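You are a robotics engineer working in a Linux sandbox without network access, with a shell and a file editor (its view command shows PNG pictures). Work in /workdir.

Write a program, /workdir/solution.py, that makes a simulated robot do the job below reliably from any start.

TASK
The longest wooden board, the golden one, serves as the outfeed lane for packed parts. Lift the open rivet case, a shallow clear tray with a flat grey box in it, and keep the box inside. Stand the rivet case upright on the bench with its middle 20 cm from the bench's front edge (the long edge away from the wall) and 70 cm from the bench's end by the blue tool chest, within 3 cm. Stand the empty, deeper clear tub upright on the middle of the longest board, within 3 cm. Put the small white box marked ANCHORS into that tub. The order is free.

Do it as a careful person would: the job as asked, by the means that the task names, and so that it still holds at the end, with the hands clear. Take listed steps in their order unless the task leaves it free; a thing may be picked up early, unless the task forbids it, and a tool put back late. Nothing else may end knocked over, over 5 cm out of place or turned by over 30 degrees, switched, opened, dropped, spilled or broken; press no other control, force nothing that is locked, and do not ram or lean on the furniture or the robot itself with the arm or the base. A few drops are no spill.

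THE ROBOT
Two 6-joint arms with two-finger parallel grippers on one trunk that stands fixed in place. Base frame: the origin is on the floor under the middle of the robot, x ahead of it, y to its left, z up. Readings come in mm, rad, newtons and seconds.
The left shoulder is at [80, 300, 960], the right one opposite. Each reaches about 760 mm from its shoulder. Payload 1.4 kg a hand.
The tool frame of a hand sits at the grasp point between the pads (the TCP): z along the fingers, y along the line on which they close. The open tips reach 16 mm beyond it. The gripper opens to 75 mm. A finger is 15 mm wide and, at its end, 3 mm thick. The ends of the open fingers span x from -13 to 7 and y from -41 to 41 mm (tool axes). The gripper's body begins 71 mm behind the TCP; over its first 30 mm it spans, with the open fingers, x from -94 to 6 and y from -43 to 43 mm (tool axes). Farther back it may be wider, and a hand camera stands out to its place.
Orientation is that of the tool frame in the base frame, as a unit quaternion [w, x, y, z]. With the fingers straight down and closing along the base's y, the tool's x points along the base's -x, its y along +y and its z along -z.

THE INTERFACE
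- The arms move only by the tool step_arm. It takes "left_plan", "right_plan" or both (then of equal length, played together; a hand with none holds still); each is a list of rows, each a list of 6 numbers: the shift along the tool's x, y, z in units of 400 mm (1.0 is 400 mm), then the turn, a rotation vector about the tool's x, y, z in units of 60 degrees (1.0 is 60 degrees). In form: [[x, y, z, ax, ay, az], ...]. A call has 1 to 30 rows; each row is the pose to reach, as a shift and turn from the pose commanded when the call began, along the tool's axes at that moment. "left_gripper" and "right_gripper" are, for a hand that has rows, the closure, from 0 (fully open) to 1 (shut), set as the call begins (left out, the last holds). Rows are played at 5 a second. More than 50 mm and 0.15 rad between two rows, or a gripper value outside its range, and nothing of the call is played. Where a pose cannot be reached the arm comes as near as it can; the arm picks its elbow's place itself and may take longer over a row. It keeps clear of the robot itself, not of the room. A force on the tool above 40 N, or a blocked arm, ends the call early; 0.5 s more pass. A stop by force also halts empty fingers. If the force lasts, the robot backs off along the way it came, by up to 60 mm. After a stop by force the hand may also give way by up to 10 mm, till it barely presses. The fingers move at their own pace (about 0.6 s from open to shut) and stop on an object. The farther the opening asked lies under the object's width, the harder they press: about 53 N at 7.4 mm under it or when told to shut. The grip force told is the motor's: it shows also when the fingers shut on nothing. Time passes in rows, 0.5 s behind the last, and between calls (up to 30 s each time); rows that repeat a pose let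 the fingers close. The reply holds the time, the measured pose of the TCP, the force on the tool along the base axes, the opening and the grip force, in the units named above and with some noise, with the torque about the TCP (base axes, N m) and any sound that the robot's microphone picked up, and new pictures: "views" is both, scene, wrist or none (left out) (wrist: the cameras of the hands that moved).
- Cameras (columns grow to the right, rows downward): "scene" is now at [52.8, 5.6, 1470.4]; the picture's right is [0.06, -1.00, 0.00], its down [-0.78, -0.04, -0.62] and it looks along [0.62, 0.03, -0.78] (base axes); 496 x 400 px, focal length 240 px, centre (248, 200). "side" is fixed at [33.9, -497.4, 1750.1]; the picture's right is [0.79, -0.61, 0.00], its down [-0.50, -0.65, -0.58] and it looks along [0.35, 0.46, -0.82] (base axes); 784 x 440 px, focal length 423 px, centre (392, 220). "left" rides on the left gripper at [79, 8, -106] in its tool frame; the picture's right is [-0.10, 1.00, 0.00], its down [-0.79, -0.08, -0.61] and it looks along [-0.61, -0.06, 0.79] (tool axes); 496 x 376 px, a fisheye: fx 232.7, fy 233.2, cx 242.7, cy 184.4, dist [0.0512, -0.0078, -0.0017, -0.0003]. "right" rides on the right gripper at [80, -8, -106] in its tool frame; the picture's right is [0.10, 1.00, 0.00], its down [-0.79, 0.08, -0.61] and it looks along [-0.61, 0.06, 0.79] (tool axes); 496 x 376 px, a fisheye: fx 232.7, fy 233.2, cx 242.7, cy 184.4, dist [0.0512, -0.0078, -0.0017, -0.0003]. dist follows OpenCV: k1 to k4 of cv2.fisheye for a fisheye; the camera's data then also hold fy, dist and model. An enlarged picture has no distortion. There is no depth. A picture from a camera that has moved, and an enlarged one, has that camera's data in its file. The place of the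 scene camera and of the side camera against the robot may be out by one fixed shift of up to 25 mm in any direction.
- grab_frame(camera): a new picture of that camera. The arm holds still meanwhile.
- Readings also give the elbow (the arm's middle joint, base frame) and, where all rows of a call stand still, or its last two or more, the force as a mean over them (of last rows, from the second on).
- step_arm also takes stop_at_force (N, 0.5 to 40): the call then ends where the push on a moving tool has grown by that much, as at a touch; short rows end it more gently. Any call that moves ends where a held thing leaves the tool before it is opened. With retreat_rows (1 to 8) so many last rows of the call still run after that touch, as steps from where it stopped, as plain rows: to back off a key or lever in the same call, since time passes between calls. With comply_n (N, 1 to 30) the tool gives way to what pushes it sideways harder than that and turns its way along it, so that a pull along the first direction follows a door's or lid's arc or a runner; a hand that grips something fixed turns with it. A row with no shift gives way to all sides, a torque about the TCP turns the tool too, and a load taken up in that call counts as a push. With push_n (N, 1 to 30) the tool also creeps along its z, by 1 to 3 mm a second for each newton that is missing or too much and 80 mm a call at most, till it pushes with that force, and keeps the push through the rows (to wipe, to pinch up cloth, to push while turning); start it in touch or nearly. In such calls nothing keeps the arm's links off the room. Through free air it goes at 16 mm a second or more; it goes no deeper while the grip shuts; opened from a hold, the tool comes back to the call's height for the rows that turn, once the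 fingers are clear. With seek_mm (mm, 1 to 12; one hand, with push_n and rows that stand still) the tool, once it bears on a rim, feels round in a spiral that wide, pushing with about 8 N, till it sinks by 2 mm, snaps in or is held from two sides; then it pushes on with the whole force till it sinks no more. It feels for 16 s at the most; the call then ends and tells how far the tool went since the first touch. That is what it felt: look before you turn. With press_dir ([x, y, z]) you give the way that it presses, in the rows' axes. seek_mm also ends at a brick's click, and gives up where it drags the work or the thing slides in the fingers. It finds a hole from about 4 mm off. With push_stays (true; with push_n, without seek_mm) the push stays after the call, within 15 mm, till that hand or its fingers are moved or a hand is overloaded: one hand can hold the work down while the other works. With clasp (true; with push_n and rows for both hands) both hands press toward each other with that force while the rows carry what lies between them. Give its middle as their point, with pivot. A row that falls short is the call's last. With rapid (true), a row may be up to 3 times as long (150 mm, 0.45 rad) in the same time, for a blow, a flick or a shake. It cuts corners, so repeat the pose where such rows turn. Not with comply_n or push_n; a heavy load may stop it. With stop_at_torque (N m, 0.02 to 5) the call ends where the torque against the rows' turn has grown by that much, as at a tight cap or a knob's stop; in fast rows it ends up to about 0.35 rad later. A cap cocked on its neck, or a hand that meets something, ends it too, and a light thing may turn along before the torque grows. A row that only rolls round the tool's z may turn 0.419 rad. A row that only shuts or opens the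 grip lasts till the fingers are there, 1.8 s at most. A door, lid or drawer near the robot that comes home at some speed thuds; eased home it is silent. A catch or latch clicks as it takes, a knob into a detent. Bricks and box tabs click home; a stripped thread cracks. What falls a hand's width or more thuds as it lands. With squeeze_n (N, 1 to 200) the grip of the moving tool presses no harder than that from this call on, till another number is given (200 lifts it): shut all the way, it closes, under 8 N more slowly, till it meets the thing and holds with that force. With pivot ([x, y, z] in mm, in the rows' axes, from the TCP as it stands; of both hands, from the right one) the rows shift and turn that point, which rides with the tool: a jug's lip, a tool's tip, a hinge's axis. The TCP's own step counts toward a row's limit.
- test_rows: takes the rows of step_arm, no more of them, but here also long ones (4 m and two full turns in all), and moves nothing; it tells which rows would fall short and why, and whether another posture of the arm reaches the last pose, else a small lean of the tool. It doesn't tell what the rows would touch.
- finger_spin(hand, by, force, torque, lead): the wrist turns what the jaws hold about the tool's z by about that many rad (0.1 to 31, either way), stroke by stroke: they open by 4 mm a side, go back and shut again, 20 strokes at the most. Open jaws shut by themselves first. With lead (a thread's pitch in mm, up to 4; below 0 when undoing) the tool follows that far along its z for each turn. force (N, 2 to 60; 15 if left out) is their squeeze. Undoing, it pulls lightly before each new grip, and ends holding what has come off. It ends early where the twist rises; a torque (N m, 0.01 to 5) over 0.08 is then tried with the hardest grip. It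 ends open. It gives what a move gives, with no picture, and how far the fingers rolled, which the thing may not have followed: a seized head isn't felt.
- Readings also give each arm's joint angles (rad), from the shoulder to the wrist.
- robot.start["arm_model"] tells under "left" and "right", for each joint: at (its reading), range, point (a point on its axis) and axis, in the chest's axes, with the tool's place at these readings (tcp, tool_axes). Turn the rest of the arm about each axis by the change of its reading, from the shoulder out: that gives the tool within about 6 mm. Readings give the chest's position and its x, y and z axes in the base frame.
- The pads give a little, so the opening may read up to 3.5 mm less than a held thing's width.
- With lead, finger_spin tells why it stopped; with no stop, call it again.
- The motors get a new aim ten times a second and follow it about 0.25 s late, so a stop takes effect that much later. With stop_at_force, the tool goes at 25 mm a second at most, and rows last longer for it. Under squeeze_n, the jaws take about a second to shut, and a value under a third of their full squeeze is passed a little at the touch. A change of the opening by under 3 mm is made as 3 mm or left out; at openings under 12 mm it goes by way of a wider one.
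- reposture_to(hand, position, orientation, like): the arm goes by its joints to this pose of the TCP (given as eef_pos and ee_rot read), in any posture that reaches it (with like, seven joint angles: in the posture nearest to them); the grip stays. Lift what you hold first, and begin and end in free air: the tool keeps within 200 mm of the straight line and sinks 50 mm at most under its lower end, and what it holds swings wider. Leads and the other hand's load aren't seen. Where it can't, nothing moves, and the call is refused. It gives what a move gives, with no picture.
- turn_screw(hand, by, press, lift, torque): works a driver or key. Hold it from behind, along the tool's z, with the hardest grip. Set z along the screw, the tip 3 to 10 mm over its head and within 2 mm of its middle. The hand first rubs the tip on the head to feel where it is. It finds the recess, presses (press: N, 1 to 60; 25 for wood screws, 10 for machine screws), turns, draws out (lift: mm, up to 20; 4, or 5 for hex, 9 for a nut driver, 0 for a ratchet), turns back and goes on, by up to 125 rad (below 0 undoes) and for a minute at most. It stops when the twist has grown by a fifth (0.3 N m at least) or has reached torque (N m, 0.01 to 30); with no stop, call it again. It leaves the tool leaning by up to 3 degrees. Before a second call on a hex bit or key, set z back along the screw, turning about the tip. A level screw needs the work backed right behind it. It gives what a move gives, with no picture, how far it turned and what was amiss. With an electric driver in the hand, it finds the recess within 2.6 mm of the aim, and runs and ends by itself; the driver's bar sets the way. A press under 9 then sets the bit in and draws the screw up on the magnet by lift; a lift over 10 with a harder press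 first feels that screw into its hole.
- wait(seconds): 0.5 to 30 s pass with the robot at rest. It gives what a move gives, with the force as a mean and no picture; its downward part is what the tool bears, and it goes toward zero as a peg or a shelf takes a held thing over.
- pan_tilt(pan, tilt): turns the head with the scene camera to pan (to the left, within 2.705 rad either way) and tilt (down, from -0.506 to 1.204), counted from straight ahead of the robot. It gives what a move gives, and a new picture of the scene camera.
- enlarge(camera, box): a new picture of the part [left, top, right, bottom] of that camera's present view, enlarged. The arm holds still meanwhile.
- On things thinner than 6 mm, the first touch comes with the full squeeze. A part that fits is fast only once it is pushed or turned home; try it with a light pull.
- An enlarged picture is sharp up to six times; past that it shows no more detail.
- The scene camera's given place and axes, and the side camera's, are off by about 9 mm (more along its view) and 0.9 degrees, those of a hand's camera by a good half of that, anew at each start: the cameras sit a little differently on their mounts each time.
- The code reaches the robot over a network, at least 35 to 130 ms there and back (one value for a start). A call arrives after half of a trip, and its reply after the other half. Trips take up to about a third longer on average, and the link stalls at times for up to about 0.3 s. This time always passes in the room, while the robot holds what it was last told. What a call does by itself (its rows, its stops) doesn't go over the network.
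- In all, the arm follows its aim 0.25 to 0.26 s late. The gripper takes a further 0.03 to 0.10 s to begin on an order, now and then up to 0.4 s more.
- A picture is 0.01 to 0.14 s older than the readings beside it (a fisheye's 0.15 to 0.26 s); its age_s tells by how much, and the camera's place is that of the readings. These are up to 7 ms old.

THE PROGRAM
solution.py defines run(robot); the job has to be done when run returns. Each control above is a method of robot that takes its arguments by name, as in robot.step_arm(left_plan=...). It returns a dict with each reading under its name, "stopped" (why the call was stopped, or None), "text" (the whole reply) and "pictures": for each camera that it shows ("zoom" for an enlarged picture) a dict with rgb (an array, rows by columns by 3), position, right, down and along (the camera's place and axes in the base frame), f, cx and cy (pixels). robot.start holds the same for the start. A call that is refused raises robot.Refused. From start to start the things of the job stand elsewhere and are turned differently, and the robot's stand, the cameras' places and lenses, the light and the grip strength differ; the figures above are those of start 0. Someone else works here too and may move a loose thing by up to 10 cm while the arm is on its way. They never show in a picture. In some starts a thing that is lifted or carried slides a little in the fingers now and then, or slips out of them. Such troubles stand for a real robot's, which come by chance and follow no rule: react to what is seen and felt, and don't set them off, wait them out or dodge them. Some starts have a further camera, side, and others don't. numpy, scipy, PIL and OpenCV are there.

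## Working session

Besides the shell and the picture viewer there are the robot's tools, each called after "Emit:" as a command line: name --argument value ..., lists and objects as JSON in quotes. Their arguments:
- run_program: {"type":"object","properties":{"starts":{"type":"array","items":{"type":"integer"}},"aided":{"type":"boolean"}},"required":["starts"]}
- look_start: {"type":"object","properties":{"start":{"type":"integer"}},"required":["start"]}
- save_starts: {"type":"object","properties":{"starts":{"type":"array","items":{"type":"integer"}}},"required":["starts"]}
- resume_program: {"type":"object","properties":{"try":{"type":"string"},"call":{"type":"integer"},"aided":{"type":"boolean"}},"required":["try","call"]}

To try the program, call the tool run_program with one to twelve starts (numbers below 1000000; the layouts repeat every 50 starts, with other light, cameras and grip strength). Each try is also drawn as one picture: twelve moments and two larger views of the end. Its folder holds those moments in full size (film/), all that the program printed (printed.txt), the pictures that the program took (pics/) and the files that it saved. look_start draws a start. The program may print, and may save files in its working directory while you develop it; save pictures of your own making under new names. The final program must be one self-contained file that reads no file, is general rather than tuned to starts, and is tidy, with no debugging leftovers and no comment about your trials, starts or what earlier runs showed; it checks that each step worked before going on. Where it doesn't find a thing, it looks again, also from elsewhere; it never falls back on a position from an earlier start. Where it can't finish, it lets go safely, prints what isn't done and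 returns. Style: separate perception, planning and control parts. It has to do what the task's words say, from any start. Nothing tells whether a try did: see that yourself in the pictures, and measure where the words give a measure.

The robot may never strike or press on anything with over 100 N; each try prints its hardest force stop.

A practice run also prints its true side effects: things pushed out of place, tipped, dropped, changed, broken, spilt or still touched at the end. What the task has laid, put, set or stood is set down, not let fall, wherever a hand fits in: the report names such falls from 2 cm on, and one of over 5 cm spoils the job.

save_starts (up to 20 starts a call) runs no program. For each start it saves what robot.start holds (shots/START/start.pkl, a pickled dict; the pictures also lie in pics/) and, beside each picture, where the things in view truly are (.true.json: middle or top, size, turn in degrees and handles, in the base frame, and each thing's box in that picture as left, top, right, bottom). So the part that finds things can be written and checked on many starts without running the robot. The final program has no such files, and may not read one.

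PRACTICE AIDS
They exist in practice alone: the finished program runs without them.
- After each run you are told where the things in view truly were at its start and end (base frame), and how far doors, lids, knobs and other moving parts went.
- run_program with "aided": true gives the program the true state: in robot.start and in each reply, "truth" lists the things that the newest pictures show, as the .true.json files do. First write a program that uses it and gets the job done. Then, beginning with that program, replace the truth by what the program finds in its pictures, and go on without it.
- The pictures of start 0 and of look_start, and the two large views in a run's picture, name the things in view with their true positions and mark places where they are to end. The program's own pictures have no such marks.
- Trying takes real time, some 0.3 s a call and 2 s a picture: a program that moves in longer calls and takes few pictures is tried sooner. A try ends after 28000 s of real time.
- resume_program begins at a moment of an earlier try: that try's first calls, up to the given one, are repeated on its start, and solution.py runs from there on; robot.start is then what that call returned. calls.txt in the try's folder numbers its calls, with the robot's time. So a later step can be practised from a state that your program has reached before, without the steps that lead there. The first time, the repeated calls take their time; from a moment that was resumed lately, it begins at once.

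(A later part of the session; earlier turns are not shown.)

```bash
cd /workdir && cat src/h_kin.py src/i_plan.py
```

```text
# ============================================================================
# Planning
# ============================================================================


def turns_about(axis, angles):
    return Rotation.from_rotvec(np.multiply.outer(angles, axis)).as_matrix()


def wrapped(angle):
    return (angle + np.pi) % (2 * np.pi) - np.pi


class Kinematics:
    """One arm: a swivel, three parallel hinges, and a wrist that swings sideways and rolls."""

    def __init__(self, start, side):
        model = start["arm_model"][side]
        self.joints = [k for k, axis in enumerate(model["axis"]) if norm(axis) > 0.5]
        chest = make_pose(np.array(start["chest axes"]).T, start["chest position"])
        self.rest = np.array(model["at"])[self.joints]
        self.limits = np.array(model["range"])[self.joints]
        self.points = apply(chest, np.array(model["point"])[self.joints])
        self.axes = np.array([chest[:3, :3] @ model["axis"][k] / norm(model["axis"][k]) for k in self.joints])
        self.tool = chest @ make_pose(Rotation.from_matrix(np.array(model["tool_axes"]).T).as_matrix(), model["tcp"])
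        self.base = self.points[0]
        self.wrist = self.points[5] + self.axes[5] * ((self.points[4] - self.points[5]) @ self.axes[5])
        self.outward = np.cross(self.axes[1], [0, 0, 1])

    def forward(self, angles):
        pose = np.eye(4)
        for axis, point, change in zip(self.axes, self.points, angles - self.rest):
            rotation = turn(axis * change)
            pose = pose @ make_pose(rotation, point - rotation @ point)
        return pose @ self.tool

    def in_plane(self, vectors):
        """Vectors of the arm's plane as complex numbers; a hinge's turn adds to their argument."""
        return vectors @ self.outward - 1j * vectors[..., 2]

    def solve(self, poses):
        """Joint angles for a stack of tool poses, and how far (rad) each is from the end of its reach."""
        motion = np.asarray(poses) @ inverse(self.tool)
        wrist = motion[:, :3, :3] @ self.wrist + motion[:, :3, 3] - self.base
        swivel = wrapped(np.arctan2(wrist[:, 1], wrist[:, 0]) - np.arctan2(self.outward[1], self.outward[0]))
        back = turns_about([0, 0, 1], -swivel)
        wrist, rest = np.einsum("nij,nj->ni", back, wrist), back @ motion[:, :3, :3]
        hinge, swing_axis, roll_axis = self.axes[1], self.axes[4], self.axes[5]
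        pointing = rest @ roll_axis
        sense = np.sign(hinge @ np.cross(swing_axis, roll_axis))
        swing = sense * (np.arcsin(np.clip(pointing @ hinge, -1, 1)) - np.arcsin(roll_axis @ hinge))
        pitch = np.angle(self.in_plane(pointing) / self.in_plane(roll_axis))
        before, after = hinge @ rest, hinge @ turns_about(swing_axis, swing)
        roll = np.arctan2(np.cross(before, after) @ roll_axis,
                          (before * after).sum(1) - (before @ roll_axis) * (after @ roll_axis))
        shoulder, elbow, knuckle, centre = self.in_plane(np.vstack([self.points[1:4], self.wrist]) - self.base)
        upper, fore = elbow - shoulder, knuckle - elbow
        span = self.in_plane(wrist) - (centre - knuckle) * np.exp(1j * pitch) - shoulder
        cosine = (abs(span) ** 2 - abs(upper) ** 2 - abs(fore) ** 2) / (2 * abs(upper) * abs(fore))
        bend = np.arccos(np.clip(cosine, -1, 1))
        bending = bend - np.angle(fore / upper)
        lean = np.angle(span / (upper + fore * np.exp(1j * bending)))
        angles = self.rest + np.c_[swivel * self.axes[0, 2], lean, bending, pitch - lean - bending, swing, roll]
        angles[:, [0, 3, 5]] = wrapped(angles[:, [0, 3, 5]])
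        room = np.minimum(angles - self.limits[:, 0], self.limits[:, 1] - angles).min(1)
        return angles, np.minimum(room, 0.4 * (bend - 0.3))


def hand_pose(position, heading, tilt):
    """Fingers down, closing across the heading, then leaned so that they point toward the heading."""
    return make_pose(turn([0, 0, heading]) @ turn([0, -tilt, 0]) @ np.diag([-1.0, 1.0, -1.0]), position)


def lattice(low, high, spacing):
    """Points that fill a box."""
    return np.array(list(itertools.product(*(np.linspace(a, b, int(np.ceil((b - a) / spacing)) + 1)
                                             for a, b in zip(low, high)))))


def finger_points(opening):
    corners = finger_corners(opening)
    sections = np.concatenate([corners, (corners[:, :, :2] + corners[:, :, 2:]) / 2], 2)
    return np.concatenate([(1 - share) * sections[:, k] + share * sections[:, k + 1]
                           for k in range(3) for share in np.linspace(0, 1, 6, endpoint=False)], 1).reshape(-1, 3)


def body_points(side):
    """The underside of the gripper, and the camera on its stalk."""
    camera = np.array([88, 8 if side == "left" else -8, -117])
    stalk = np.linspace([0, 0, -125], camera, 7)[:, None] + lattice((0, -10, -10), (0, 10, 10), 20)
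    return np.vstack([lattice((-94, -70, -71), (8, 70, -71), 35), lattice((8, -50, -100), (8, 50, -71), 15),
                      stalk.reshape(-1, 3), camera + lattice((-13, -13, -13), (13, 13, 13), 13)])


CAMERA_CHIN = np.array([[101.0, -18, -104], [101, 18, -104]])


def skin_points(shape):
    points = lattice((*-shape.half, 0), (*shape.half, shape.height), 14)
    return points[(points[:, 2] == 0) | np.any(np.abs(points[:, :2]) == shape.half, 1)]


def blocks(thing):
    """A thing as solid boxes: the pose of the middle and the half sizes of each."""
    (x, y), height, wall = thing.shape.half, thing.shape.height, thing.shape.wall
    parts = [((0, 0, height / 2), (x, y, height / 2))]
    if wall:
        parts = [((0, 0, wall / 2), (x, y, wall / 2))]
        parts += [((sign * (x - wall / 2), 0, height / 2), (wall / 2, y, height / 2)) for sign in (1, -1)]
        parts += [((0, sign * (y - wall / 2), height / 2), (x, wall / 2, height / 2)) for sign in (1, -1)]
    return [(thing.pose @ make_pose(None, middle), np.array(half)) for middle, half in parts]


def clearance(poses, points, things):
    """For each pose, how near its points come to the things."""
    poses = np.asarray(poses)
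    cloud = points @ np.swapaxes(poses[..., :3, :3], -1, -2) + poses[..., None, :3, 3]
    nearest = np.full(poses.shape[:-2], np.inf)
    for pose, half in (block for thing in things for block in blocks(thing)):
        beyond = np.abs(apply(inverse(pose), cloud)) - half
        distance = np.linalg.norm(np.maximum(beyond, 0), axis=-1) + np.minimum(beyond.max(-1), 0)
        nearest = np.minimum(nearest, distance.min(-1))
    return nearest


def raised(poses, height):
    return make_pose(None, (0, 0, height)) @ np.asarray(poses)


@dataclass
class Grasp:
    """The hand's pose in the thing's frame, the width held, the opening on the way in and out, the height to come from."""
    local: np.ndarray
    width: float
    opening: float
    release: float
    entry: float
    cost: float


def grasps_for(shape):
    """The tub is pinched by a wall; all else is taken across, by its sides."""
    grasps = []
    for quarter, tilt in itertools.product(range(4), np.radians(np.arange(-6, 70, 3))):
        along, across = shape.half[::-1] if quarter % 2 else shape.half
        if shape is TUB:
            holds = [(forward, side * (across - shape.wall / 2), depth, shape.wall, opening, opening,
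                      forward / 30 + (27 - depth) / 8 + (opening < 20))
                     for forward in (0, 12, 24) for side in (1, -1) for depth, opening in ((27, 24), (21, 24), (16, 11))]
        elif 2 * across > FULL_OPENING - 4:
            continue
        elif shape is CASE:
            holds = [(-back, 0, shape.height - 5, 2 * across, FULL_OPENING, FULL_OPENING, (back / 45) ** 2)
                     for back in (0, 15, 30, 45)]
        else:
            holds = [(-back, 0, min(20, shape.height - 5), 2 * across, min(2 * across + spare, FULL_OPENING),
                      2 * across + 4, back / 12 + (across > along) * 0.7 + (spare < 10) * 2)
                     for back in (0, 12) for spare in (20, 6)]
        for forward, sideways, depth, width, opening, release, cost in holds:
            z = shape.height - depth + 16 * np.cos(tilt) + 7 * abs(np.sin(tilt))
            local = flat_pose(0, 0, 0, quarter * np.pi / 2) @ hand_pose((forward, sideways, z), 0, tilt)
            grasps.append(Grasp(local, width, opening, release, depth + 12, cost + (tilt / 0.8) ** 2))
    return grasps


@dataclass
class Goal:
    pose: np.ndarray
    cost: float = 0.0


@dataclass
class Move:
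    """One arm takes one thing along a path of the thing's poses, from above its place to above the goal."""
    arm: object
    thing: Thing
    grasp: Grasp
    goal: np.ndarray
    path: list
    cost: float


def cheapest(moves):
    return min(filter(None, moves), key=lambda move: move.cost, default=None)


class Planner:
    """Finds moves that the arms can reach and that keep the hand and its load clear of everything else."""
    CARRY = 14.0
    HOVER = make_pose(None, (0, 0, -55))
    YAWS = np.radians(np.arange(0, 360, 10))

    def __init__(self, arms, bench, speckles):
        self.arms, self.bench, self.speckles = arms, bench, speckles
        slab = Thing(Shape("bench", 1000, 4000, 100), bench.front @ make_pose(None, (500, 0, -100)))
        self.fixed = [slab, bench.board]
        self.grasps = {shape: grasps_for(shape) for shape in (CASE, TUB, BOX, RIVETS, *BOX_ON_A_SIDE)}
        self.bodies = {arm.side: body_points(arm.side) for arm in arms}
        self.failed = []

    @staticmethod
    def strain(arm, poses):
        """A cost that grows toward the end of the arm's reach."""
        room = arm.solve(np.reshape(poses, (-1, 4, 4)))[1].reshape(np.shape(poses)[:-2])
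        return np.where(room > 0.06, 25 * np.maximum(0.15 - room, 0), np.inf)

    def hold_strain(self, arm, grasps, poses):
        """For each grasp and each pose of the thing, the strain of holding it there."""
        hands = np.array(poses)[None] @ np.array([grasp.local for grasp in grasps])[:, None]
        cost = np.full(hands.shape[:2], np.inf)
        gap = clearance(hands, CAMERA_CHIN, self.fixed)
        roomy = gap > 8
        if roomy.any():
            cost[roomy] = np.maximum(self.strain(arm, hands[roomy]), self.strain(arm, raised(hands[roomy], 45)))
        return cost + np.maximum(22 - gap, 0) / 12

    def transfer_costs(self, shape, starts, goals):
        """From each start, a first guess (by reach alone) of what it takes to get to the best of the goals."""
        grasps = [grasp for grasp in self.grasps[shape] if grasp.opening >= 20]
        best = np.full(len(starts), np.inf)
        for arm in self.arms if starts and goals else []:
            ends = (self.hold_strain(arm, grasps, [goal.pose for goal in goals]) + [goal.cost for goal in goals]).min(1)
            useful = [grasp for grasp, end in zip(grasps, ends) if np.isfinite(end)]
            if useful:
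                ends = ends[np.isfinite(ends)] + [grasp.cost for grasp in useful]
                best = np.minimum(best, (self.hold_strain(arm, useful, starts) + ends[:, None]).min(0))
        return best

    def crowding(self, arm, hand, opening, close, others):
        """A cost that grows as the hand, on its way down to this pose, comes near things; some may be close by."""
        poses = [raised(hand, height) for height in (0, 15, 30)]
        fingers = finger_points(opening)
        body = clearance(poses, self.bodies[arm.side], self.fixed + close + others).min()
        aside = clearance(poses, fingers, others).min()
        snug = clearance(poses, fingers, self.fixed + close).min()
        if body < 8 or aside < 6 or snug < 0.5:
            return np.inf
        return max(22 - body, 0) / 4 + max(16 - aside, 0) / 5 + max(2.4 - snug, 0) / 2

    def carry_path(self, arm, thing, grasp, goal, obstacles):
        """Poses of the thing that keep just above what lies between it and the goal, or None."""
        start = flat_pose(*thing.pose[:3, 3], yaw_of(thing.pose))
        floor = min(start[2, 3], goal[2, 3]) + self.CARRY
        line = [start] + straight(start, goal, 18, 0.12)
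        line = np.array([shifted(pose, [0, 0, floor - pose[2, 3]]) for pose in line])
        hand = apply(grasp.local, np.vstack([finger_points(grasp.width)[::3], self.bodies[arm.side]]))
        points = np.vstack([skin_points(thing.shape), hand])
        lifts = np.zeros(len(line))
        blocked = np.arange(len(line))
        while len(blocked):
            tried = line[blocked].copy()
            tried[:, 2, 3] += lifts[blocked]
            blocked = blocked[clearance(tried, points, obstacles) < self.CARRY - 1]
            lifts[blocked] += 6
            if lifts.max() > 110:
                return None
        steps = np.abs(np.subtract.outer(np.arange(len(line)), np.arange(len(line))))
        line[:, 2, 3] += (lifts - 14 * np.maximum(steps - 1, 0)).max(1)
        return list(line) if clearance(line, points, obstacles).min() > 8 else None

    def direct(self, things, name, goals):
        """The best single move that takes the thing to one of the goals, or None."""
        thing = things[name]
        rest = [other for other in things.values() if other is not thing]
        nested = [other for other in rest if other.overlaps(thing)]
        loads = [other for other in nested if other.shape.length < thing.shape.length]
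        apart = [other for other in rest if other not in nested]
        obstacles = [other for other in rest if other not in loads]
        grasps, best = self.grasps[thing.shape], None
        for arm in self.arms if goals else []:
            hands = np.array([thing.pose @ grasp.local for grasp in grasps])
            entries = np.array([raised(hand, grasp.entry) for hand, grasp in zip(hands, grasps)])
            picks = np.max([self.strain(arm, poses) for poses in (hands, entries, entries @ self.HOVER)], 0)
            for index in np.flatnonzero(np.isfinite(picks)):
                picks[index] += grasps[index].cost + self.crowding(arm, hands[index], grasps[index].opening,
                                                                   [thing] + nested, apart)
                picks[index] += sum(side == arm.side and norm(difference(hands[index], hand)[3:]) < 0.2
                                    for failed, side, hand in self.failed if failed == name)
            usable = np.flatnonzero(np.isfinite(picks))
            if len(usable) == 0:
                continue
            turning = [abs(wrapped(yaw_of(goal.pose) - yaw_of(thing.pose))) for goal in goals]
            costs = self.hold_strain(arm, [grasps[index] for index in usable], [goal.pose for goal in goals])
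            costs += picks[usable, None] + [goal.cost + 0.5 * angle for goal, angle in zip(goals, turning)]
            paths_tried = 0
            for flat in np.argsort(costs, None)[:1500]:
                row, column = np.unravel_index(flat, costs.shape)
                grasp, goal, cost = grasps[usable[row]], goals[column].pose, costs[row, column]
                if cost >= (best.cost if best else np.inf) or paths_tried > 25:
                    break
                around = [other for other in obstacles if other.overlaps(Thing(thing.shape, goal))]
                cost += self.crowding(arm, goal @ grasp.local, grasp.release, around,
                                      [other for other in obstacles if other not in around])
                if cost >= (best.cost if best else np.inf):
                    continue
                paths_tried += 1
                path = self.carry_path(arm, thing, grasp, goal, self.fixed + obstacles)
                if path:
                    leaving = raised(goal @ grasp.local, grasp.entry) @ self.HOVER
                    cost += 0.5 * self.strain(arm, [pose @ grasp.local for pose in path] + [leaving]).max()
                    cost += max(max(pose[2, 3] for pose in path) - max(goal[2, 3], thing.pose[2, 3]) - 75, 0) / 10
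                    if cost < (best.cost if best else np.inf):
                        best = Move(arm, thing, grasp, goal, path, cost)
        return best

    def has_room(self, things, shape, pose, gap):
        """Whether a thing stands firmly on the bench or the board there, with a gap to all else."""
        foot = apply(pose, lattice((*-shape.half, 0), (*shape.half, 0), 25))
        if np.any(np.abs(self.bench.level(foot) - pose[2, 3]) > 1) or self.bench.depth(foot).min() < 15:
            return False
        others = [other for name, other in things.items() if name != shape.name and not other.overlaps(things[shape.name])]
        others += [self.bench.board] * bool(pose[2, 3] < self.bench.z + 1)
        return clearance(pose, skin_points(shape), others) > gap

    def goals_round(self, things, shape, middle):
        """Upright poses at a spot, or a little short of it where that helps the reach."""
        goals = []
        for short, yaw in itertools.product((0, 8, 15), self.YAWS):
            pose = flat_pose(*(middle - short * self.bench.front[:3, 0]), yaw_of(self.bench.front) + yaw)
            if self.has_room(things, shape, pose, 8):
                goals.append(Goal(pose, (short / 8) ** 2))
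        return goals

    @staticmethod
    def goals_inside(holder, shape):
        """Poses just above the holder's floor; the fingers widen too much to follow to the very bottom of the tub."""
        drops = (5, 9, 13) if holder.shape.height > 30 else (0,)
        return [Goal(holder.pose @ flat_pose(0, 0, holder.shape.wall + drop, yaw), drop / 8)
                for drop in drops for yaw in (0, np.pi)]

    def stagings(self, things, shape):
        """Free places on the working strip."""
        poses = []
        middle = apply(inverse(self.bench.front), self.bench.board.pose[:3, 3])[1]
        for depth, along in itertools.product(np.arange(70, self.bench.strip - 55, 34), np.arange(-300, 440, 40)):
            spot = apply(self.bench.front, [depth, middle + along, 0])
            spot[2] = self.bench.level(spot)
            for yaw in yaw_of(self.bench.front) + np.radians(np.arange(0, 180, 20)):
                pose = flat_pose(*spot, yaw)
                foot = apply(pose, lattice((*-shape.half - 10, 0), (*shape.half + 10, 0), 25))
                bare = spot[2] > self.bench.z + 1 or self.speckles.share_known(foot) > 0.8
                if bare and self.has_room(things, shape, pose, 20):
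                    poses.append(pose)
        return poses

    @staticmethod
    def after(things, name, pose):
        """The things once one of them, with what lies in it, has gone to a pose."""
        moved = things[name]
        motion = pose @ inverse(moved.pose)
        return {key: Thing(thing.shape, motion @ thing.pose)
                if thing is moved or (thing.overlaps(moved) and thing.shape.length < moved.shape.length) else thing
                for key, thing in things.items()}

    def relay(self, things, name, goals):
        """The first of two moves that take a thing to a goal by way of a free place, costed as both."""
        shape = things[name].shape
        places = self.stagings(things, shape)
        onward = self.transfer_costs(shape, places, goals)
        options = [Goal(place @ flat_pose(0, 0, 0, yaw), cost) for place, cost in zip(places, onward)
                   if np.isfinite(cost) for yaw in (0, np.pi)]
        for _ in range(5):
            first = self.direct(things, name, options)
            if first is None:
                return None
            second = self.direct(self.after(things, name, first.goal), name, goals)
            guess = min(option.cost for option in options if option.pose is first.goal)
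            if second:
                return replace(first, cost=first.cost - guess + second.cost + 3)
            options = [option for option in options if norm(difference(option.pose, first.goal)[:3]) > 45]
        return None

    def deliver(self, things, name):
        """The next move toward a goal: the whole way if that is easy, else the first half."""
        goals = self.goals_for(things, name)
        move = self.direct(things, name, goals)
        return move if move and move.cost < 10 else cheapest([move, self.relay(things, name, goals)])

    def make_way(self, things, name, blockers):
        """A move that sets one of the blockers aside, so that the named thing can be delivered once they are gone."""
        wanted = self.deliver({key: thing for key, thing in things.items() if key not in blockers}, name)
        if wanted is None:
            return None
        hand = apply(wanted.grasp.local, self.bodies[wanted.arm.side][::2])
        points = np.vstack([skin_points(wanted.thing.shape)[::3], hand])
        sweep = [wanted.thing.pose, *wanted.path, wanted.goal]
        moves = []
        for blocker in blockers:
            thing = things[blocker]
            solid = replace(thing.shape, wall=0)
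            if clearance(sweep, points, [Thing(solid, thing.pose)]).min() > 24:
                continue
            places = [place for place in self.stagings(things, thing.shape) if place[2, 3] < self.bench.z + 1
                      and clearance(sweep, points, [Thing(solid, place)]).min() > 28]
            finish = {key: other for key, other in things.items() if key in (TUB.name, BOX.name)}
            onward = self.transfer_costs(thing.shape, places, self.goals_for(finish, blocker))
            moves.append(self.direct(things, blocker, [
                Goal(place @ flat_pose(0, 0, 0, yaw), min(cost, 12) / 2 + norm(place[:3, 3] - thing.pose[:3, 3]) / 200)
                for place, cost in zip(places, onward) for yaw in (0, np.pi)]))
        move = cheapest(moves)
        return move and replace(move, cost=wanted.cost + len(moves) * (move.cost + 1))

    def goals_for(self, things, name):
        if name == CASE.name:
            return self.goals_round(things, CASE, self.bench.spot(CASE_FROM_FRONT, CASE_FROM_END))
        if name == RIVETS.name:
            return self.goals_inside(things[CASE.name], RIVETS)
        middle = apply(self.bench.board.pose, [0, 0, BOARD.height])
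        if name == BOX.name:
            tubs = [things[TUB.name]] if norm(things[TUB.name].pose[:3, 3] - middle) < 30 else []
            tubs = tubs or [Thing(TUB, flat_pose(*middle, yaw)) for yaw in self.YAWS[:18:2]]
            return [goal for tub in tubs for goal in self.goals_inside(tub, things[name].shape)]
        goals = self.goals_round(things, TUB, middle)
        box = things.get(BOX.name)
        if box and not box.overlaps(things[TUB.name]):
            handy = [place for place in self.stagings(things, box.shape) if self.bench.depth(place[:3, 3]) < 80]
            for goal in goals:
                costs = self.transfer_costs(box.shape, [box.pose] + handy[::3], self.goals_inside(Thing(TUB, goal.pose), box.shape))
                goal.cost += min(costs[0], costs.min() + 7, 30)
        return goals

    def next_move(self, things, name):
        moves = [self.deliver(things, name)]
        if moves[0] is None or moves[0].cost > 14:
            loose = {CASE.name: [TUB.name, BOX.name], TUB.name: [BOX.name]}.get(name, [])
            loose = [key for key in loose if key in things]
            moves += [self.make_way(things, name, [key]) for key in loose]
            if len(loose) > 1 and not any(moves):
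                moves.append(self.make_way(things, name, loose))
        return cheapest(moves)
```

```bash
cd /workdir && cat src/c_fit.py src/c_gbench.py src/d_locate.py
```

```text
@dataclass
class Tones:
    """Colour ratios that hardly change with shade: wood is low in blue, white and clear things are not."""
    blue: np.ndarray
    green: np.ndarray
    light: np.ndarray

    @staticmethod
    def of(view, sigma=0.8):
        log = np.log(blur(view.rgb.astype(np.float32), sigma) + 6)
        return Tones(log[..., 2] - log[..., 1], log[..., 1] - log[..., 0], log[..., 1])


def silhouette(view, shape, pose, spacing):
    """Points on the shape's outline as the view sees it (in the shape's frame), and their outward normals."""
    vertices = shape.vertices()
    pixels = view.project(apply(pose, vertices))
    hull = cv2.convexHull(pixels.astype(np.float32), clockwise=False, returnPoints=False).ravel()
    points, normals = [np.zeros((0, 3))], [np.zeros((0, 2))]
    for i, j in zip(hull, np.roll(hull, -1)):
        along = pixels[j] - pixels[i]
        count = min(int(norm(along) / spacing), 80)
        if count and norm(vertices[j] - vertices[i]) > 2 * shape.radius:
            share = (np.arange(count)[:, None] + 1.0) / (count + 1)
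            points.append(vertices[i] + share * (vertices[j] - vertices[i]))
            normals.append(np.tile([along[1], -along[0]], (count, 1)) / norm(along))
    return np.vstack(points), np.vstack(normals)


def cross_sections(image, pixels, normals, offsets, smear=(-1.5, 0.0, 1.5)):
    """The image along each normal, averaged a little sideways."""
    tangents = normals[:, ::-1] * [1, -1]
    return np.mean([sample(image, (pixels + side * tangents)[:, None] + offsets[:, None] * normals[:, None])
                    for side in smear], 0)


def find_steps(field, valid, pixels, normals, reach, least):
    """How far out along each normal the field drops, and whether it does so clearly."""
    offsets = np.arange(-reach - 3, reach + 3.01, 0.5)
    profile = cross_sections(field, pixels, normals, offsets)
    seen = cross_sections(valid.astype(np.float32), pixels, normals, offsets) > 0.99
    drop = profile[:, :-8] + profile[:, 2:-6] - profile[:, 6:-2] - profile[:, 8:]
    drop = np.where(seen[:, :-8] & seen[:, 8:], drop / 2, 0)
    middle = offsets[4:-4]
    rank = drop * (1 - 0.4 * (middle / reach) ** 2)
    best = np.clip(rank[:, 2:-2].argmax(1) + 2, 2, len(middle) - 3)
    rows = np.arange(len(pixels))
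    left, peak, right = drop[rows, best - 2], drop[rows, best], drop[rows, best + 2]
    fine = np.clip(0.5 * (left - right) / np.minimum(left - 2 * peak + right, -1e-6), -1, 1)
    return middle[best] + fine, peak > least, seen[:, len(offsets) // 2 - 5:len(offsets) // 2 + 6].all(1)


@dataclass
class Fit:
    pose: np.ndarray
    support: float
    seen: float


ON_PLANE = np.array([30, 30, 0, 0, 0, 0.5])


def fit_outline(view, field, shape, pose, freedom, reaches=(10, 6, 3, 3), least=0.3, bloom=1.0):
    """Moves a shape till its outline lies on the field's edges.

    freedom is the doubt in each of the pose's six axes, bloom the doubt (pixels) in where edges show."""
    free = np.flatnonzero(freedom)
    basis = np.eye(6)[free] * np.asarray(freedom, float)[free, None]
    origin, amounts = pose, np.zeros(len(free) + 1)
    support = share_seen = 0.0
    for reach in reaches:
        points, normals = silhouette(view, shape, pose, 4)
        if len(points) < 12:
            return Fit(pose, 0.0, 0.0)
        pixels = view.project(apply(pose, points))
        offsets, clear, seen = find_steps(field, view.valid, pixels, normals, reach, least)
        if clear.sum() < 10:
            return Fit(pose, 0.0, float(seen.mean()))
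        edges = (pixels + offsets[:, None] * normals)[clear]

        def misses(values):
            moved = view.project(apply(nudged(origin, values[1:] @ basis), points[clear]))
            return np.r_[((moved - edges) * normals[clear]).sum(1) + bloom * values[0], values]

        result = least_squares(misses, amounts, loss="cauchy", f_scale=max(0.6, reach / 5), max_nfev=12)
        amounts, pose = result.x, nudged(origin, result.x[1:] @ basis)
        support = (np.abs(result.fun[:len(edges)]) < 1.5).sum() / max(seen.sum(), len(edges))
        share_seen = seen.mean()
    return Fit(pose, float(support), float(share_seen))


class Chart:
    """A view redrawn on a frame's xy plane: columns run along x, rows along y."""

    def __init__(self, view, frame, low, high, scale):
        xs, ys = np.meshgrid(np.arange(low[0], high[0], scale), np.arange(low[1], high[1], scale))
        self.points = apply(frame, np.dstack([xs, ys, np.zeros_like(xs)]))
        self.pixels = view.project(self.points).astype(np.float32)
        self.valid = self.draw(view.valid.astype(np.float32)) > 0.99

    def draw(self, image):
        return cv2.remap(image, self.pixels, None, cv2.INTER_LINEAR, borderMode=cv2.BORDER_CONSTANT)


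def spot_board(view, rough_z):
    """The pose of the long golden board, its height included, from its colour and size."""
    tones = Tones.of(view, 0.6)
    cell = 5
    chart = Chart(view, flat_pose(0, 0, rough_z, 0), (250, -650), (1000, 650), cell)
    blue, green = chart.draw(tones.blue), chart.draw(tones.green)
    wood = chart.valid & (blue < -0.12) & (green < -0.05)
    if wood.sum() < 2000:
        return None
    golden = np.clip((np.median(blue[wood]) - blue - 0.04) / 0.1, 0, 1) * (green > np.median(green[wood]) - 0.06)
    golden = (golden * chart.valid).astype(np.float32)
    best = (0.0, None, None, None)
    for yaw, scale in itertools.product(np.radians(np.arange(0, 180, 6)), (0.9, 1.0, 1.1)):
        kernel = np.zeros((2, 91, 91), np.uint8)
        for layer, rim in zip(kernel, (0, 40)):
            size = (np.array([BOARD.length, BOARD.width]) * scale + rim) / cell
            cv2.fillConvexPoly(layer, np.rint(cv2.boxPoints(((45, 45), size, np.degrees(yaw)))).astype(np.int32), 1)
        inside, ring = kernel[0].astype(np.float32), (kernel[1] - kernel[0]).astype(np.float32)
        score = cv2.filter2D(golden, -1, inside / inside.sum() - ring / ring.sum(), borderType=cv2.BORDER_CONSTANT)
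        _, value, _, (column, row) = cv2.minMaxLoc(score)
        if value > best[0]:
            best = (value, chart.points[row, column], yaw, scale)
    value, middle, yaw, scale = best
    if value < 0.3:
        return None
    eye = view.pose[:3, 3]
    pose = flat_pose(*(eye + (middle - eye) / scale - [0, 0, BOARD.height / 2]), yaw)
    fit = fit_outline(view, -tones.blue, BOARD, pose, [60, 60, 60, 0, 0, 0.3], (6, 4, 3, 2), 0.05, 0)
    return fit.pose if fit.support > 0.45 else None


def level_on_board(view, board):
    """The correction that makes the head camera see the board lie level, and the board's pose after it."""
    fit = fit_outline(view, -Tones.of(view).blue, BOARD, board, [60, 60, 60, 0.06, 0.06, 0.3], (16, 10, 5, 3, 3), 0.07, 0)
    lean = np.cross(fit.pose[:3, 2], [0, 0, 1])
    eye = view.pose[:3, 3]
    correction = make_pose(turn(lean), eye - turn(lean) @ eye)
    board = correction @ fit.pose
    return correction, replace(fit, pose=flat_pose(*board[:3, 3], yaw_of(board)))


def first_drop(chart, image, slopes, half, least):
    """Going along a chart's x: the first line across which it drops, as a point on it and its slope, or None."""
    rows, columns = image.shape
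    valid = cv2.erode(chart.valid.astype(np.uint8), np.ones((9, 9), np.uint8)).astype(np.float32)
    kernel = np.r_[np.ones(half), 0, -np.ones(half)] / half
    drops = []
    for slope in slopes:
        shear = np.array([[1, slope, -slope * (rows - 1) / 2], [0, 1, 0]])
        seen, values = (cv2.warpAffine(layer, shear, (columns, rows), flags=cv2.INTER_LINEAR | cv2.WARP_INVERSE_MAP)
                        for layer in (valid, image))
        profile = np.ma.median(np.ma.array(values, mask=seen < 0.99), 0).filled(0)
        drops.append(np.nan_to_num(np.correlate(np.where(seen.mean(0) > 0.3, profile, np.nan), kernel, "valid")))
    drops = np.array(drops)
    if drops.max() < least:
        return None
    first = int(np.argmax(drops.max(0) >= least))
    near = drops[:, first:first + 2 * half]
    index, column = np.unravel_index(near.argmax(), near.shape)
    return chart.points[rows // 2, first + column + half], slopes[index]


def find_front_edge(view, board):
    """A frame on the bench's front edge (x toward the wall): there the speckled top gives way to a smooth face."""
    chart = Chart(view, flat_pose(*board[:3, 3], np.pi), (BOARD.width / 2, -450), (450, 300), 1.0)
    light = chart.draw(Tones.of(view, 0.5).light)
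    grain = np.abs(cv2.GaussianBlur(light, (0, 0), 0.7, sigmaY=1) - cv2.GaussianBlur(light, (0, 0), 0.7, sigmaY=3))
    line = first_drop(chart, np.log(cv2.blur(grain, (1, 15)) + 1e-3), np.radians(np.arange(-6, 6.1, 0.25)), 8, 0.55)
    return line and flat_pose(*line[0], -np.arctan(line[1]))


def find_bench_end(view, front):
    """The point where the front edge meets the end by the blue tool chest, and the way along the edge to it."""
    tones = Tones.of(view, 0.5)
    count, _, stats, middles = cv2.connectedComponentsWithStats((blur(tones.blue, 1.5) > 0.35).astype(np.uint8))
    if count < 2 or stats[1:, cv2.CC_STAT_AREA].max() < 500:
        return None
    side = np.sign(view.rays(middles[1 + stats[1:, cv2.CC_STAT_AREA].argmax()]) @ front[:3, 1])
    chart = Chart(view, front @ flat_pose(180, 0, 0, side * np.pi / 2), (200, -150), (1600, 150), 2.0)
    warmth = chart.draw(view.rgb[..., 0].astype(np.float32) - view.rgb[..., 2])
    usual = np.maximum(cv2.dilate(blur(warmth, 3), np.ones((1, 41), np.uint8)), 10)
    line = first_drop(chart, warmth / usual, [0.0], 6, 0.35)
    return line and (apply(front, apply(inverse(front), line[0]) * [0, 1, 0]), side * front[:3, 1])


@dataclass
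class Bench:
    """front: a frame on the top's front edge, x toward the wall; corner: its end by the chest; outward: the way there."""
    front: np.ndarray
    corner: np.ndarray
    outward: np.ndarray
    board: Thing

    @property
    def z(self):
        return self.front[2, 3]

    def depth(self, points):
        """How far behind the front edge the points lie."""
        return apply(inverse(self.front), points)[..., 0]

    def spot(self, from_front, from_end):
        return self.corner + from_front * self.front[:3, 0] - from_end * self.outward

    @property
    def strip(self):
        """The depth of the working strip, which ends behind the board."""
        return self.depth(self.board.vertices).max() + 10

    def level(self, points):
        """The height of the wood under the points."""
        return self.z + BOARD.height * self.board.spans(points)


@dataclass
class Backdrop:
    """What a view shows of the wood.

    strip: the pixels that look onto the working strip; bare: those that show bare bench;
    grey: from 0 on bare bench or board to 1 where a white, grey or clear thing stands before them."""
    tones: Tones
    strip: np.ndarray
    bare: np.ndarray
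    grey: np.ndarray

    @staticmethod
    def of(view, bench, things):
        tones, points = Tones.of(view, 0.7), view.ground(bench.z)
        depth, seen = bench.depth(points), view.valid > 0
        near = np.linalg.norm(points - bench.board.pose[:3, 3], axis=-1) < 800
        board = cover(view, bench.board.vertices, -1)
        strip = seen & (board | (near & (depth > -8) & (depth < bench.strip)))
        free = seen & near & (depth > 4)
        for thing in [bench.board, *things]:
            free &= ~cover(view, thing.vertices, 3)
        wooden = free & strip & (tones.blue < -0.1)
        blue, green = -0.32, -0.26
        if wooden.sum() > 300:
            blue, green = np.median(tones.blue[wooden]), np.median(tones.green[wooden])
        bare = free & (np.abs(blur(tones.blue, 1.5) - blue) < 0.08) & (np.abs(blur(tones.green, 1.5) - green) < 0.1)
        golden = tones.blue[board & seen & (tones.blue < blue - 0.08)]
        wood = np.where(board, np.percentile(golden, 65) if len(golden) > 200 else blue - 0.18, blue).astype(np.float32)
        return Backdrop(tones, strip, bare, np.clip((tones.blue - blur(wood, 0.7)) / (0.04 + 0.2 * np.abs(wood)), 0, 1))


class SpeckleMap:
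    """The grain of the bare bench top, by which a hand camera tells where it truly is."""
    SCALE = 0.8
    HALF = 16

    def __init__(self, z, low, high):
        self.z, self.low, self.high = z, np.asarray(low, float), np.asarray(high, float)
        self.grain = self.known = None

    def charted(self, view, backdrop):
        """The fine grain in a view, with the shade taken out."""
        chart = Chart(view, flat_pose(0, 0, self.z, 0), self.low, self.high, self.SCALE)
        mask = cv2.erode((chart.draw(backdrop.bare.astype(np.float32)) > 0.9).astype(np.uint8), np.ones((5, 5), np.uint8))
        light, weight = chart.draw(backdrop.tones.light), mask.astype(np.float32)
        fine, broad = (blur(light * weight, sigma) / np.maximum(blur(weight, sigma), 1e-3) for sigma in (0.9, 5.0))
        return chart, (fine - broad) * weight, mask > 0

    def add(self, view, backdrop):
        _, grain, mask = self.charted(view, backdrop)
        if self.grain is not None:
            grain, mask = np.where(self.known, self.grain, grain), self.known | mask
        self.grain, self.known = grain, mask

    def share_known(self, points):
        """For each row of points, how many lie on bench that was seen bare."""
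        return sample(self.known.astype(np.float32), (points[..., :2] - self.low) / self.SCALE).mean(-1)

    def matches(self, view, backdrop, reach):
        """Pixels of the view and the bench points that look like them."""
        chart, grain, mask = self.charted(view, backdrop)
        half, reach = self.HALF, int(reach / self.SCALE)
        filled = cv2.boxFilter((mask & self.known).astype(np.float32), -1, (2 * half + 1,) * 2, borderType=cv2.BORDER_CONSTANT)
        distance = np.linalg.norm(chart.points[::half, ::half] - view.pose[:3, 3], axis=-1)
        coarseness = distance ** 2 / (view.f * max(view.pose[2, 3] - self.z, 1))
        rows, columns = np.nonzero((filled[::half, ::half] > 0.7) & (coarseness < 5))
        order = np.argsort(coarseness[rows, columns])[:480]
        order = order[::max(1, len(order) // (80 if reach > 20 else 240))]
        padded = np.pad(self.grain, reach + half)
        pixels, points = [], []
        for row, column in zip(rows[order] * half, columns[order] * half):
            patch = grain[max(row - half, 0):row + half + 1, max(column - half, 0):column + half + 1]
            if patch.shape != (2 * half + 1,) * 2:
                continue
            window = padded[row:row + 2 * (reach + half) + 1, column:column + 2 * (reach + half) + 1]
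            energy = cv2.matchTemplate(window ** 2, np.ones_like(patch), cv2.TM_CCORR)
            score = cv2.matchTemplate(window, patch, cv2.TM_CCORR) / (np.sqrt(np.abs(energy) + 0.05) * norm(patch) + 1e-9)
            _, best, _, (u, v) = cv2.minMaxLoc(score)
            if best < 0.35 or min(u, v) == 0 or max(u, v) == 2 * reach:
                continue
            fine = [0.5 * (a - b) / min(a - 2 * best + b, -1e-6)
                    for a, b in (score[v, [u - 1, u + 1]], score[[v - 1, v + 1], u])]
            pixels.append(chart.pixels[row, column])
            points.append(chart.points[row, column] + np.r_[(np.array([u, v]) + fine - reach) * self.SCALE, 0])
        return np.reshape(pixels, (-1, 2)).astype(float), np.reshape(points, (-1, 3))

    def resect(self, view, pixels, points, slack, doubt):
        """The camera pose that most matches agree with, and how many do."""
        if len(pixels) < 10:
            return view.pose, 0
        flat = view.on_plane(pixels, self.z)[:, :2]
        _, agree = cv2.findHomography(flat, points[:, :2], cv2.RANSAC, slack, maxIters=5000, confidence=0.999)
        if agree is None or agree.sum() < 8:
            return view.pose, 0
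        agree = agree.ravel() > 0

        def misses(values):
            moved = replace(view, pose=nudged(view.pose, values * doubt))
            return np.r_[(moved.project(points[agree]) - pixels[agree]).ravel(), values]

        result = least_squares(misses, np.zeros(6), loss="soft_l1", f_scale=0.7)
        close = np.hypot(*result.fun[:-6].reshape(-1, 2).T) < 2 * slack
        return nudged(view.pose, result.x * doubt), int(close.sum())

    def locate(self, view, backdrop, reach):
        """The true pose of a camera that is thought to be at view.pose (to within reach on the bench), or None."""
        doubt = reach * np.array([0.3, 0.3, 0.3, 0.0015, 0.0015, 0.0015])
        for lift in (0, 0.4 * reach, -0.4 * reach):
            trial = replace(view, pose=shifted(view.pose, [0, 0, lift]))
            for span, slack in ((reach, 2.0), (7, 1.2), (3, 0.8)):
                pose, count = self.resect(trial, *self.matches(trial, backdrop, span), slack, doubt)
                trial = replace(trial, pose=pose)
                if count < 8:
                    break
            TRACE('locate', lift, count)
            if count >= 20:
                return trial.pose
        return None
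```

```bash
cd /workdir && cat src/d_things.py src/e_fingers.py exp/rec.py dev.py lg.py mont.py sim_plan.py simall.sh
```

```text
def search_outline(view, field, shape, spots, count=3):
    """The few poses, standing on these spots, at which the field is highest inside the outline and lowest outside."""
    spots = spots[sample(field, view.project(spots + [0, 0, shape.height / 2])) > 0.5]
    if len(spots) == 0:
        return []
    sides = [(axis, sign) for axis in (0, 1) for sign in (1, -1)]
    yaws = np.radians(np.arange(0, 180, 7.5))
    scores = np.zeros((len(yaws), len(spots)))
    for row, (axis, sign) in itertools.product(range(len(yaws)), sides):
        axes = turn([0, 0, yaws[row]]).T
        normal, along = sign * axes[axis], axes[1 - axis]
        middles = spots + normal * shape.half[axis]
        middles[:, 2] += shape.height * ((view.pose[:3, 3] - middles) @ normal < 0)
        edge = middles[:, None] + np.linspace(-0.85, 0.85, 6)[:, None] * along * shape.half[1 - axis]
        inner, outer = (sample(field, view.project(edge + gap * normal)) for gap in (-5, 5))
        scores[row] += (inner - outer).mean(1) / 4
    poses = []
    for _ in range(count):
        row, column = np.unravel_index(scores.argmax(), scores.shape)
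        if scores[row, column] > 0.3:
            poses.append(flat_pose(*spots[column], yaws[row]))
        turned = np.abs(np.sin(yaws - yaws[row])) > 0.35
        scores *= turned[:, None] | (np.linalg.norm(spots - spots[column], axis=1) > 15)
    return poses


def refit(view, backdrop, thing, others, freedom, reaches):
    """Fits an outline where it shows against wood, clear of the other things."""
    valid = backdrop.strip.copy()
    for other in others:
        valid &= ~cover(view, other.vertices, 2)
    return fit_outline(replace(view, valid=valid.astype(np.uint8)), backdrop.grey, thing.shape, thing.pose, freedom, reaches)


def brightness(view, backdrop, points):
    """How much brighter (log) in blue than the bench the patch round these points is."""
    blue = backdrop.tones.light + backdrop.tones.blue
    patch = cover(view, points)
    around = cover(view, points, 90) & backdrop.bare
    return np.median(blue[patch]) - np.median(blue[around]) if patch.any() and around.any() else 0.0


def has_left(view, backdrop, thing):
    """Whether bare wood shows where the thing should be."""
    inside = cover(view, thing.vertices, -2) & backdrop.strip
    return inside.sum() > 150 and (blur(backdrop.grey, 1.0)[inside] < 0.3).mean() > 0.15


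def find_content(view, backdrop, holder, shape):
    """The opaque box that stands in a clear holder, or None."""
    top = flat_pose(0, 0, holder.shape.wall + shape.height, 0)
    lid = replace(shape, height=0.1)
    middle = apply(holder.pose @ top, lid.vertices() * 0.5)
    wood = np.median(backdrop.tones.blue[backdrop.bare])
    TRACE('content', shape.name, np.median(backdrop.tones.blue[cover(view, middle)]) - wood, brightness(view, backdrop, middle))
    if np.median(backdrop.tones.blue[cover(view, middle)]) < wood + 0.22:
        return None
    if shape.name == BOX.name and brightness(view, backdrop, middle) < 0.4:
        return None
    blue = backdrop.tones.light + backdrop.tones.blue
    fits = [fit_outline(view, blue, lid, holder.pose @ top @ flat_pose(0, 0, 0, yaw), [5, 5, 0, 0, 0, 0.15], least=0.08)
            for yaw in ((0, np.pi / 2) if shape.length < holder.shape.width else (0,))]
    best = max(fits, key=lambda fit: fit.support)
    TRACE('lid', best.support, difference(best.pose, holder.pose @ top))
    return Thing(shape, (best.pose if best.support > 0.4 else holder.pose @ top) @ flat_pose(0, 0, -shape.height, 0))


def find_things(view, bench):
    """The case, the tub and the two boxes, by name, as far as the view shows them."""
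    backdrop = Backdrop.of(view, bench, [])
    smooth = blur(backdrop.grey, 1.5)
    spots = Chart(view, bench.front, (8, -900), (bench.strip + 90, 900), 4).points.reshape(-1, 3)
    spots[:, 2] = bench.level(spots)
    things = {}

    def assign(shapes):
        fits = [(fit_outline(view, backdrop.grey, shape, pose, ON_PLANE), shape)
                for shape in shapes for pose in search_outline(view, smooth, shape, spots)]
        for fit, shape in sorted(fits, key=lambda entry: -entry[0].support):
            thing = Thing(shape, fit.pose)
            if fit.support < 0.55 or shape.name in things or any(thing.overlaps(other) for other in things.values()):
                continue
            glow = brightness(view, backdrop, thing.vertices[len(thing.vertices) // 2:])
            TRACE('thing', shape.name, shape.height, fit.support, glow)
            if (glow > 0.4) if shape.name == BOX.name else (glow > -0.3):
                things[shape.name] = thing

    assign([CASE, TUB, BOX, *BOX_ON_A_SIDE])
    for name, thing in things.items():
        fit = refit(view, backdrop, thing, [other for other in things.values() if other is not thing], ON_PLANE, (4, 3))
        things[name] = Thing(thing.shape, fit.pose) if fit.support > 0.6 else thing
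    for holder, shape in ((TUB, BOX), (CASE, RIVETS)):
        if holder.name in things and shape.name not in things:
            content = find_content(view, backdrop, things[holder.name], shape)
            things.update({shape.name: content} if content else {})
    if RIVETS.name not in things:
        assign([RIVETS])
    return things


def finger_apex(light, near, span):
    """The pixel at the point of a dark finger that rises into the window round near."""
    left, top = np.maximum(np.rint(near - span).astype(int), 0)
    window = light[top:top + 2 * span, left:left + 2 * span]
    low, high = np.percentile(window, [4, 60])
    if high < 1.5 * low:
        return None
    count, labels, stats, _ = cv2.connectedComponentsWithStats((window < (low + high) / 2).astype(np.uint8))
    if count < 2:
        return None
    finger = labels == 1 + stats[1:, cv2.CC_STAT_AREA].argmax()
    widths = finger.sum(1)
    first = int(np.argmax(widths >= 4))
    if first < 2 or first + 30 >= len(widths) or not (8 < widths[first + 8] < 32 and 20 < widths[first + 30] < 60):
        return None
    return np.array([left + np.nonzero(finger[first:first + 6])[1].mean(), top + first])


def camera_mount(view, opening):
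    """Where the camera truly sits in the tool frame, from a view (posed in that frame) of the open fingertips."""
    along = view.pose[:3, 2] * [1, 0, 1] / norm(view.pose[[0, 2], 2])
    axes = np.array([[0, 1, 0], np.cross(along, [0, 1, 0]), along]).T
    square = View(None, make_pose(axes, view.pose[:3, 3]), 1000.0, np.array([500.0, 300.0]), None)
    warp = square.lens @ axes.T @ view.pose[:3, :3] @ np.linalg.inv(view.lens)
    light = cv2.warpPerspective(blur(view.rgb[..., 0].astype(np.float32), 0.7), warp, (1000, 500),
                                flags=cv2.INTER_CUBIC, borderMode=cv2.BORDER_REPLICATE)
    tips = np.array([(FINGER_TIP + [0, opening / 2, 0]) * [1, side, 1] for side in (1, -1)])
    found = [finger_apex(light, near + [0, 15], 115) for near in square.project(tips)]
    if found[0] is None or found[1] is None:
        return None
    doubt = np.array([4, 4, 4, 0.007, 0.007, 0.007])

    def misses(values):
        moved = replace(square, pose=nudged(square.pose, values * doubt))
        return np.r_[(moved.project(tips) - found).ravel(), values]

    result = least_squares(misses, np.zeros(6))
    return nudged(view.pose, result.x * doubt) if result.cost < 15 else None


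def without_hand(view, opening):
    """A view, posed in the tool frame, with the gripper masked out."""
    body = list(itertools.product((-94, 8), (-70, 70), (-71, -90)))
    hidden = cover(view, body, 4)
    for finger in finger_corners(opening):
        for k in range(len(finger) - 1):
            hidden |= cover(view, finger[k:k + 2], 4)
    return replace(view, valid=view.valid * ~hidden)


import pickle as _pickle, traceback as _tb
class _Rec:
    def __init__(s, robot):
        s._r=robot; s.start=robot.start; s.Refused=robot.Refused; s.log=[('start',{},robot.start)]
    def __getattr__(s, name):
        f=getattr(s._r,name)
        def call(**kw):
            r=f(**kw); s.log.append((name,kw,r)); return r
        return call
_LINES=[]
def NOTE(tag, **kw): REC.log.append(('note:'+tag,kw,{}))
def TRACE(*a):
    _LINES.append('%4d   '%sum(not e[0].startswith('note') for e in REC.log[1:])+' '.join(str(np.round(x,2) if isinstance(x,(float,np.floating,np.ndarray)) else x) for x in a))
def SAY(m):
    h=m.thing.pose@m.grasp.local
    print('%s %s t%.0f w%.0f c%.1f %s'%(m.thing.shape.name[:3],m.arm.side[0],np.degrees(np.arccos(-h[2,2])),m.grasp.width,m.cost,np.round(m.goal[:2,3]).tolist()))
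    NOTE('move',name=m.thing.shape.name,side=m.arm.side,pose=m.thing.pose,local=m.grasp.local,goal=m.goal,path=m.path)
_print=print
def print(*a):
    TRACE('>>>',*a);_print(*a)
_run=run
def run(robot):
    global REC
    np.set_printoptions(suppress=True,linewidth=200)
    REC=_Rec(robot)
    try: _run(REC)
    except Exception:
        print(_tb.format_exc()[-900:])
    finally:
        _pickle.dump(REC.log,open('log.pkl','wb'));open('trace.txt','w').write('\n'.join(_LINES)+'\n')
import glob,os,sys
import numpy as np
def load_src(g):
    g['VERBOSE']=True
    def TRACE(*a):
        if g['VERBOSE']: print('     .',*[np.round(x,2) if isinstance(x,(float,np.floating,np.ndarray)) else x for x in a])
    g['TRACE']=TRACE
    for f in sorted(glob.glob('/workdir/src/*.py')):
        exec(compile(open(f).read(),f,'exec'),g)
import pickle,cv2,numpy as np
def load(d): return pickle.load(open(f'runs/{d}/log.pkl','rb'))
def bgr(e,c='zoom'): return np.ascontiguousarray(e[3]['pictures'][c]['rgb'][...,::-1])
import cv2,numpy as np,sys
def mont(files,out,cols=3,scale=1.0):
    ims=[cv2.imread(f) if isinstance(f,str) else f for f in files]
    ims=[cv2.resize(i,None,fx=scale,fy=scale,interpolation=cv2.INTER_CUBIC) for i in ims]
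    h=max(i.shape[0] for i in ims);w=max(i.shape[1] for i in ims)
    rows=(len(ims)+cols-1)//cols
    M=np.zeros((rows*h,cols*w,3),np.uint8)
    for k,i in enumerate(ims):
        if isinstance(files[k],str): cv2.putText(i,files[k].split('/')[-1][:-4],(3,14),0,.5,(0,255,255),1)
        M[k//cols*h:k//cols*h+i.shape[0],k%cols*w:k%cols*w+i.shape[1]]=i
    cv2.imwrite(out,M)
if __name__=='__main__':
    mont(sys.argv[4:],sys.argv[1],int(sys.argv[2]),float(sys.argv[3]))
import dev,lg,sys,glob,pickle,time,json
dev.load_src(globals())
np.set_printoptions(precision=0,suppress=True,linewidth=250)
class R: pass
class AllKnown:
    def __init__(s,b): s.b=b
    def share_known(s,p): 
        d=s.b.depth(p); y=p[...,1]-s.b.board.pose[1,3]
        return ((d>4)&(d<290)&(y>-330)&(y<480)).mean(-1)
NM={CASE:'rivet case',TUB:'wall anchor tub',BOX:'box of anchors'}
def tpose(t,sh): return flat_pose(*(np.array(t['centre'])-[0,0,sh.height/2]),np.radians(t['yaw']+(90 if sh is CASE else 0)))
def world(k):
    r=R();r.start=pickle.load(open(f'shots/{k}/start.pkl','rb'))
    tr={}
    for f in glob.glob(f'shots/{k}/**/*.true.json',recursive=True):
        j=json.load(open(f));j=j if isinstance(j,list) else j.get('things',j)
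        for t in j: tr[t['name']]=t
    bx,by,_=tr['oak sign board']['centre']
    things={sh.name:Thing(sh,tpose(tr[n],sh)) for sh,n in NM.items()}
    things[RIVETS.name]=Thing(RIVETS,raised(things[CASE.name].pose,4))
    return r,bx,by,things
def simulate(r,bx,by,things,tag):
    B=Bench(flat_pose(bx-205,by,920,0),np.array([bx-205,by+940,920.]),np.array([0,1.,0]),Thing(BOARD,flat_pose(bx,by,920,np.pi/2)))
    arms=[Arm(r,s) for s in ('left','right')]
    P=Planner(arms,B,AllKnown(B))
    out=[];t0=time.time()
    for it in range(8):
        c,t,b=(things[s.name] for s in (CASE,TUB,BOX))
        if norm(c.pose[:3,3]-B.spot(200,700))>22: name=CASE.name
        elif norm(t.pose[:2,3]-B.board.pose[:2,3])>22: name=TUB.name
        elif not b.overlaps(t): name=BOX.name
        else: break
        m=P.next_move(things,name)
        if m is None: out.append('STUCK '+name);break
        h=m.thing.pose@m.grasp.local;tilt=np.degrees(np.arccos(-h[2,2]))
        out.append('%s %s t%.0f w%.0f c%.1f %s'%(m.thing.shape.name[:3],m.arm.side[0],tilt,m.grasp.width,m.cost,np.r_[m.goal[:2,3]-[bx,by]]))
        things=P.after(things,m.thing.shape.name,m.goal)
    print(tag,(round(bx),round(by)),' | '.join(out),'%.0fs'%(time.time()-t0),flush=True)
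if __name__=='__main__':
    for k in map(int,sys.argv[1:]): simulate(*world(k),k)
(python3 sim_plan.py 0 1 2 3 4 5 6 7 8 9 > /tmp/a.txt 2>&1 & python3 sim_plan.py 10 11 12 13 14 15 16 17 18 19 > /tmp/b.txt 2>&1; wait); cat /tmp/a.txt /tmp/b.txt
```

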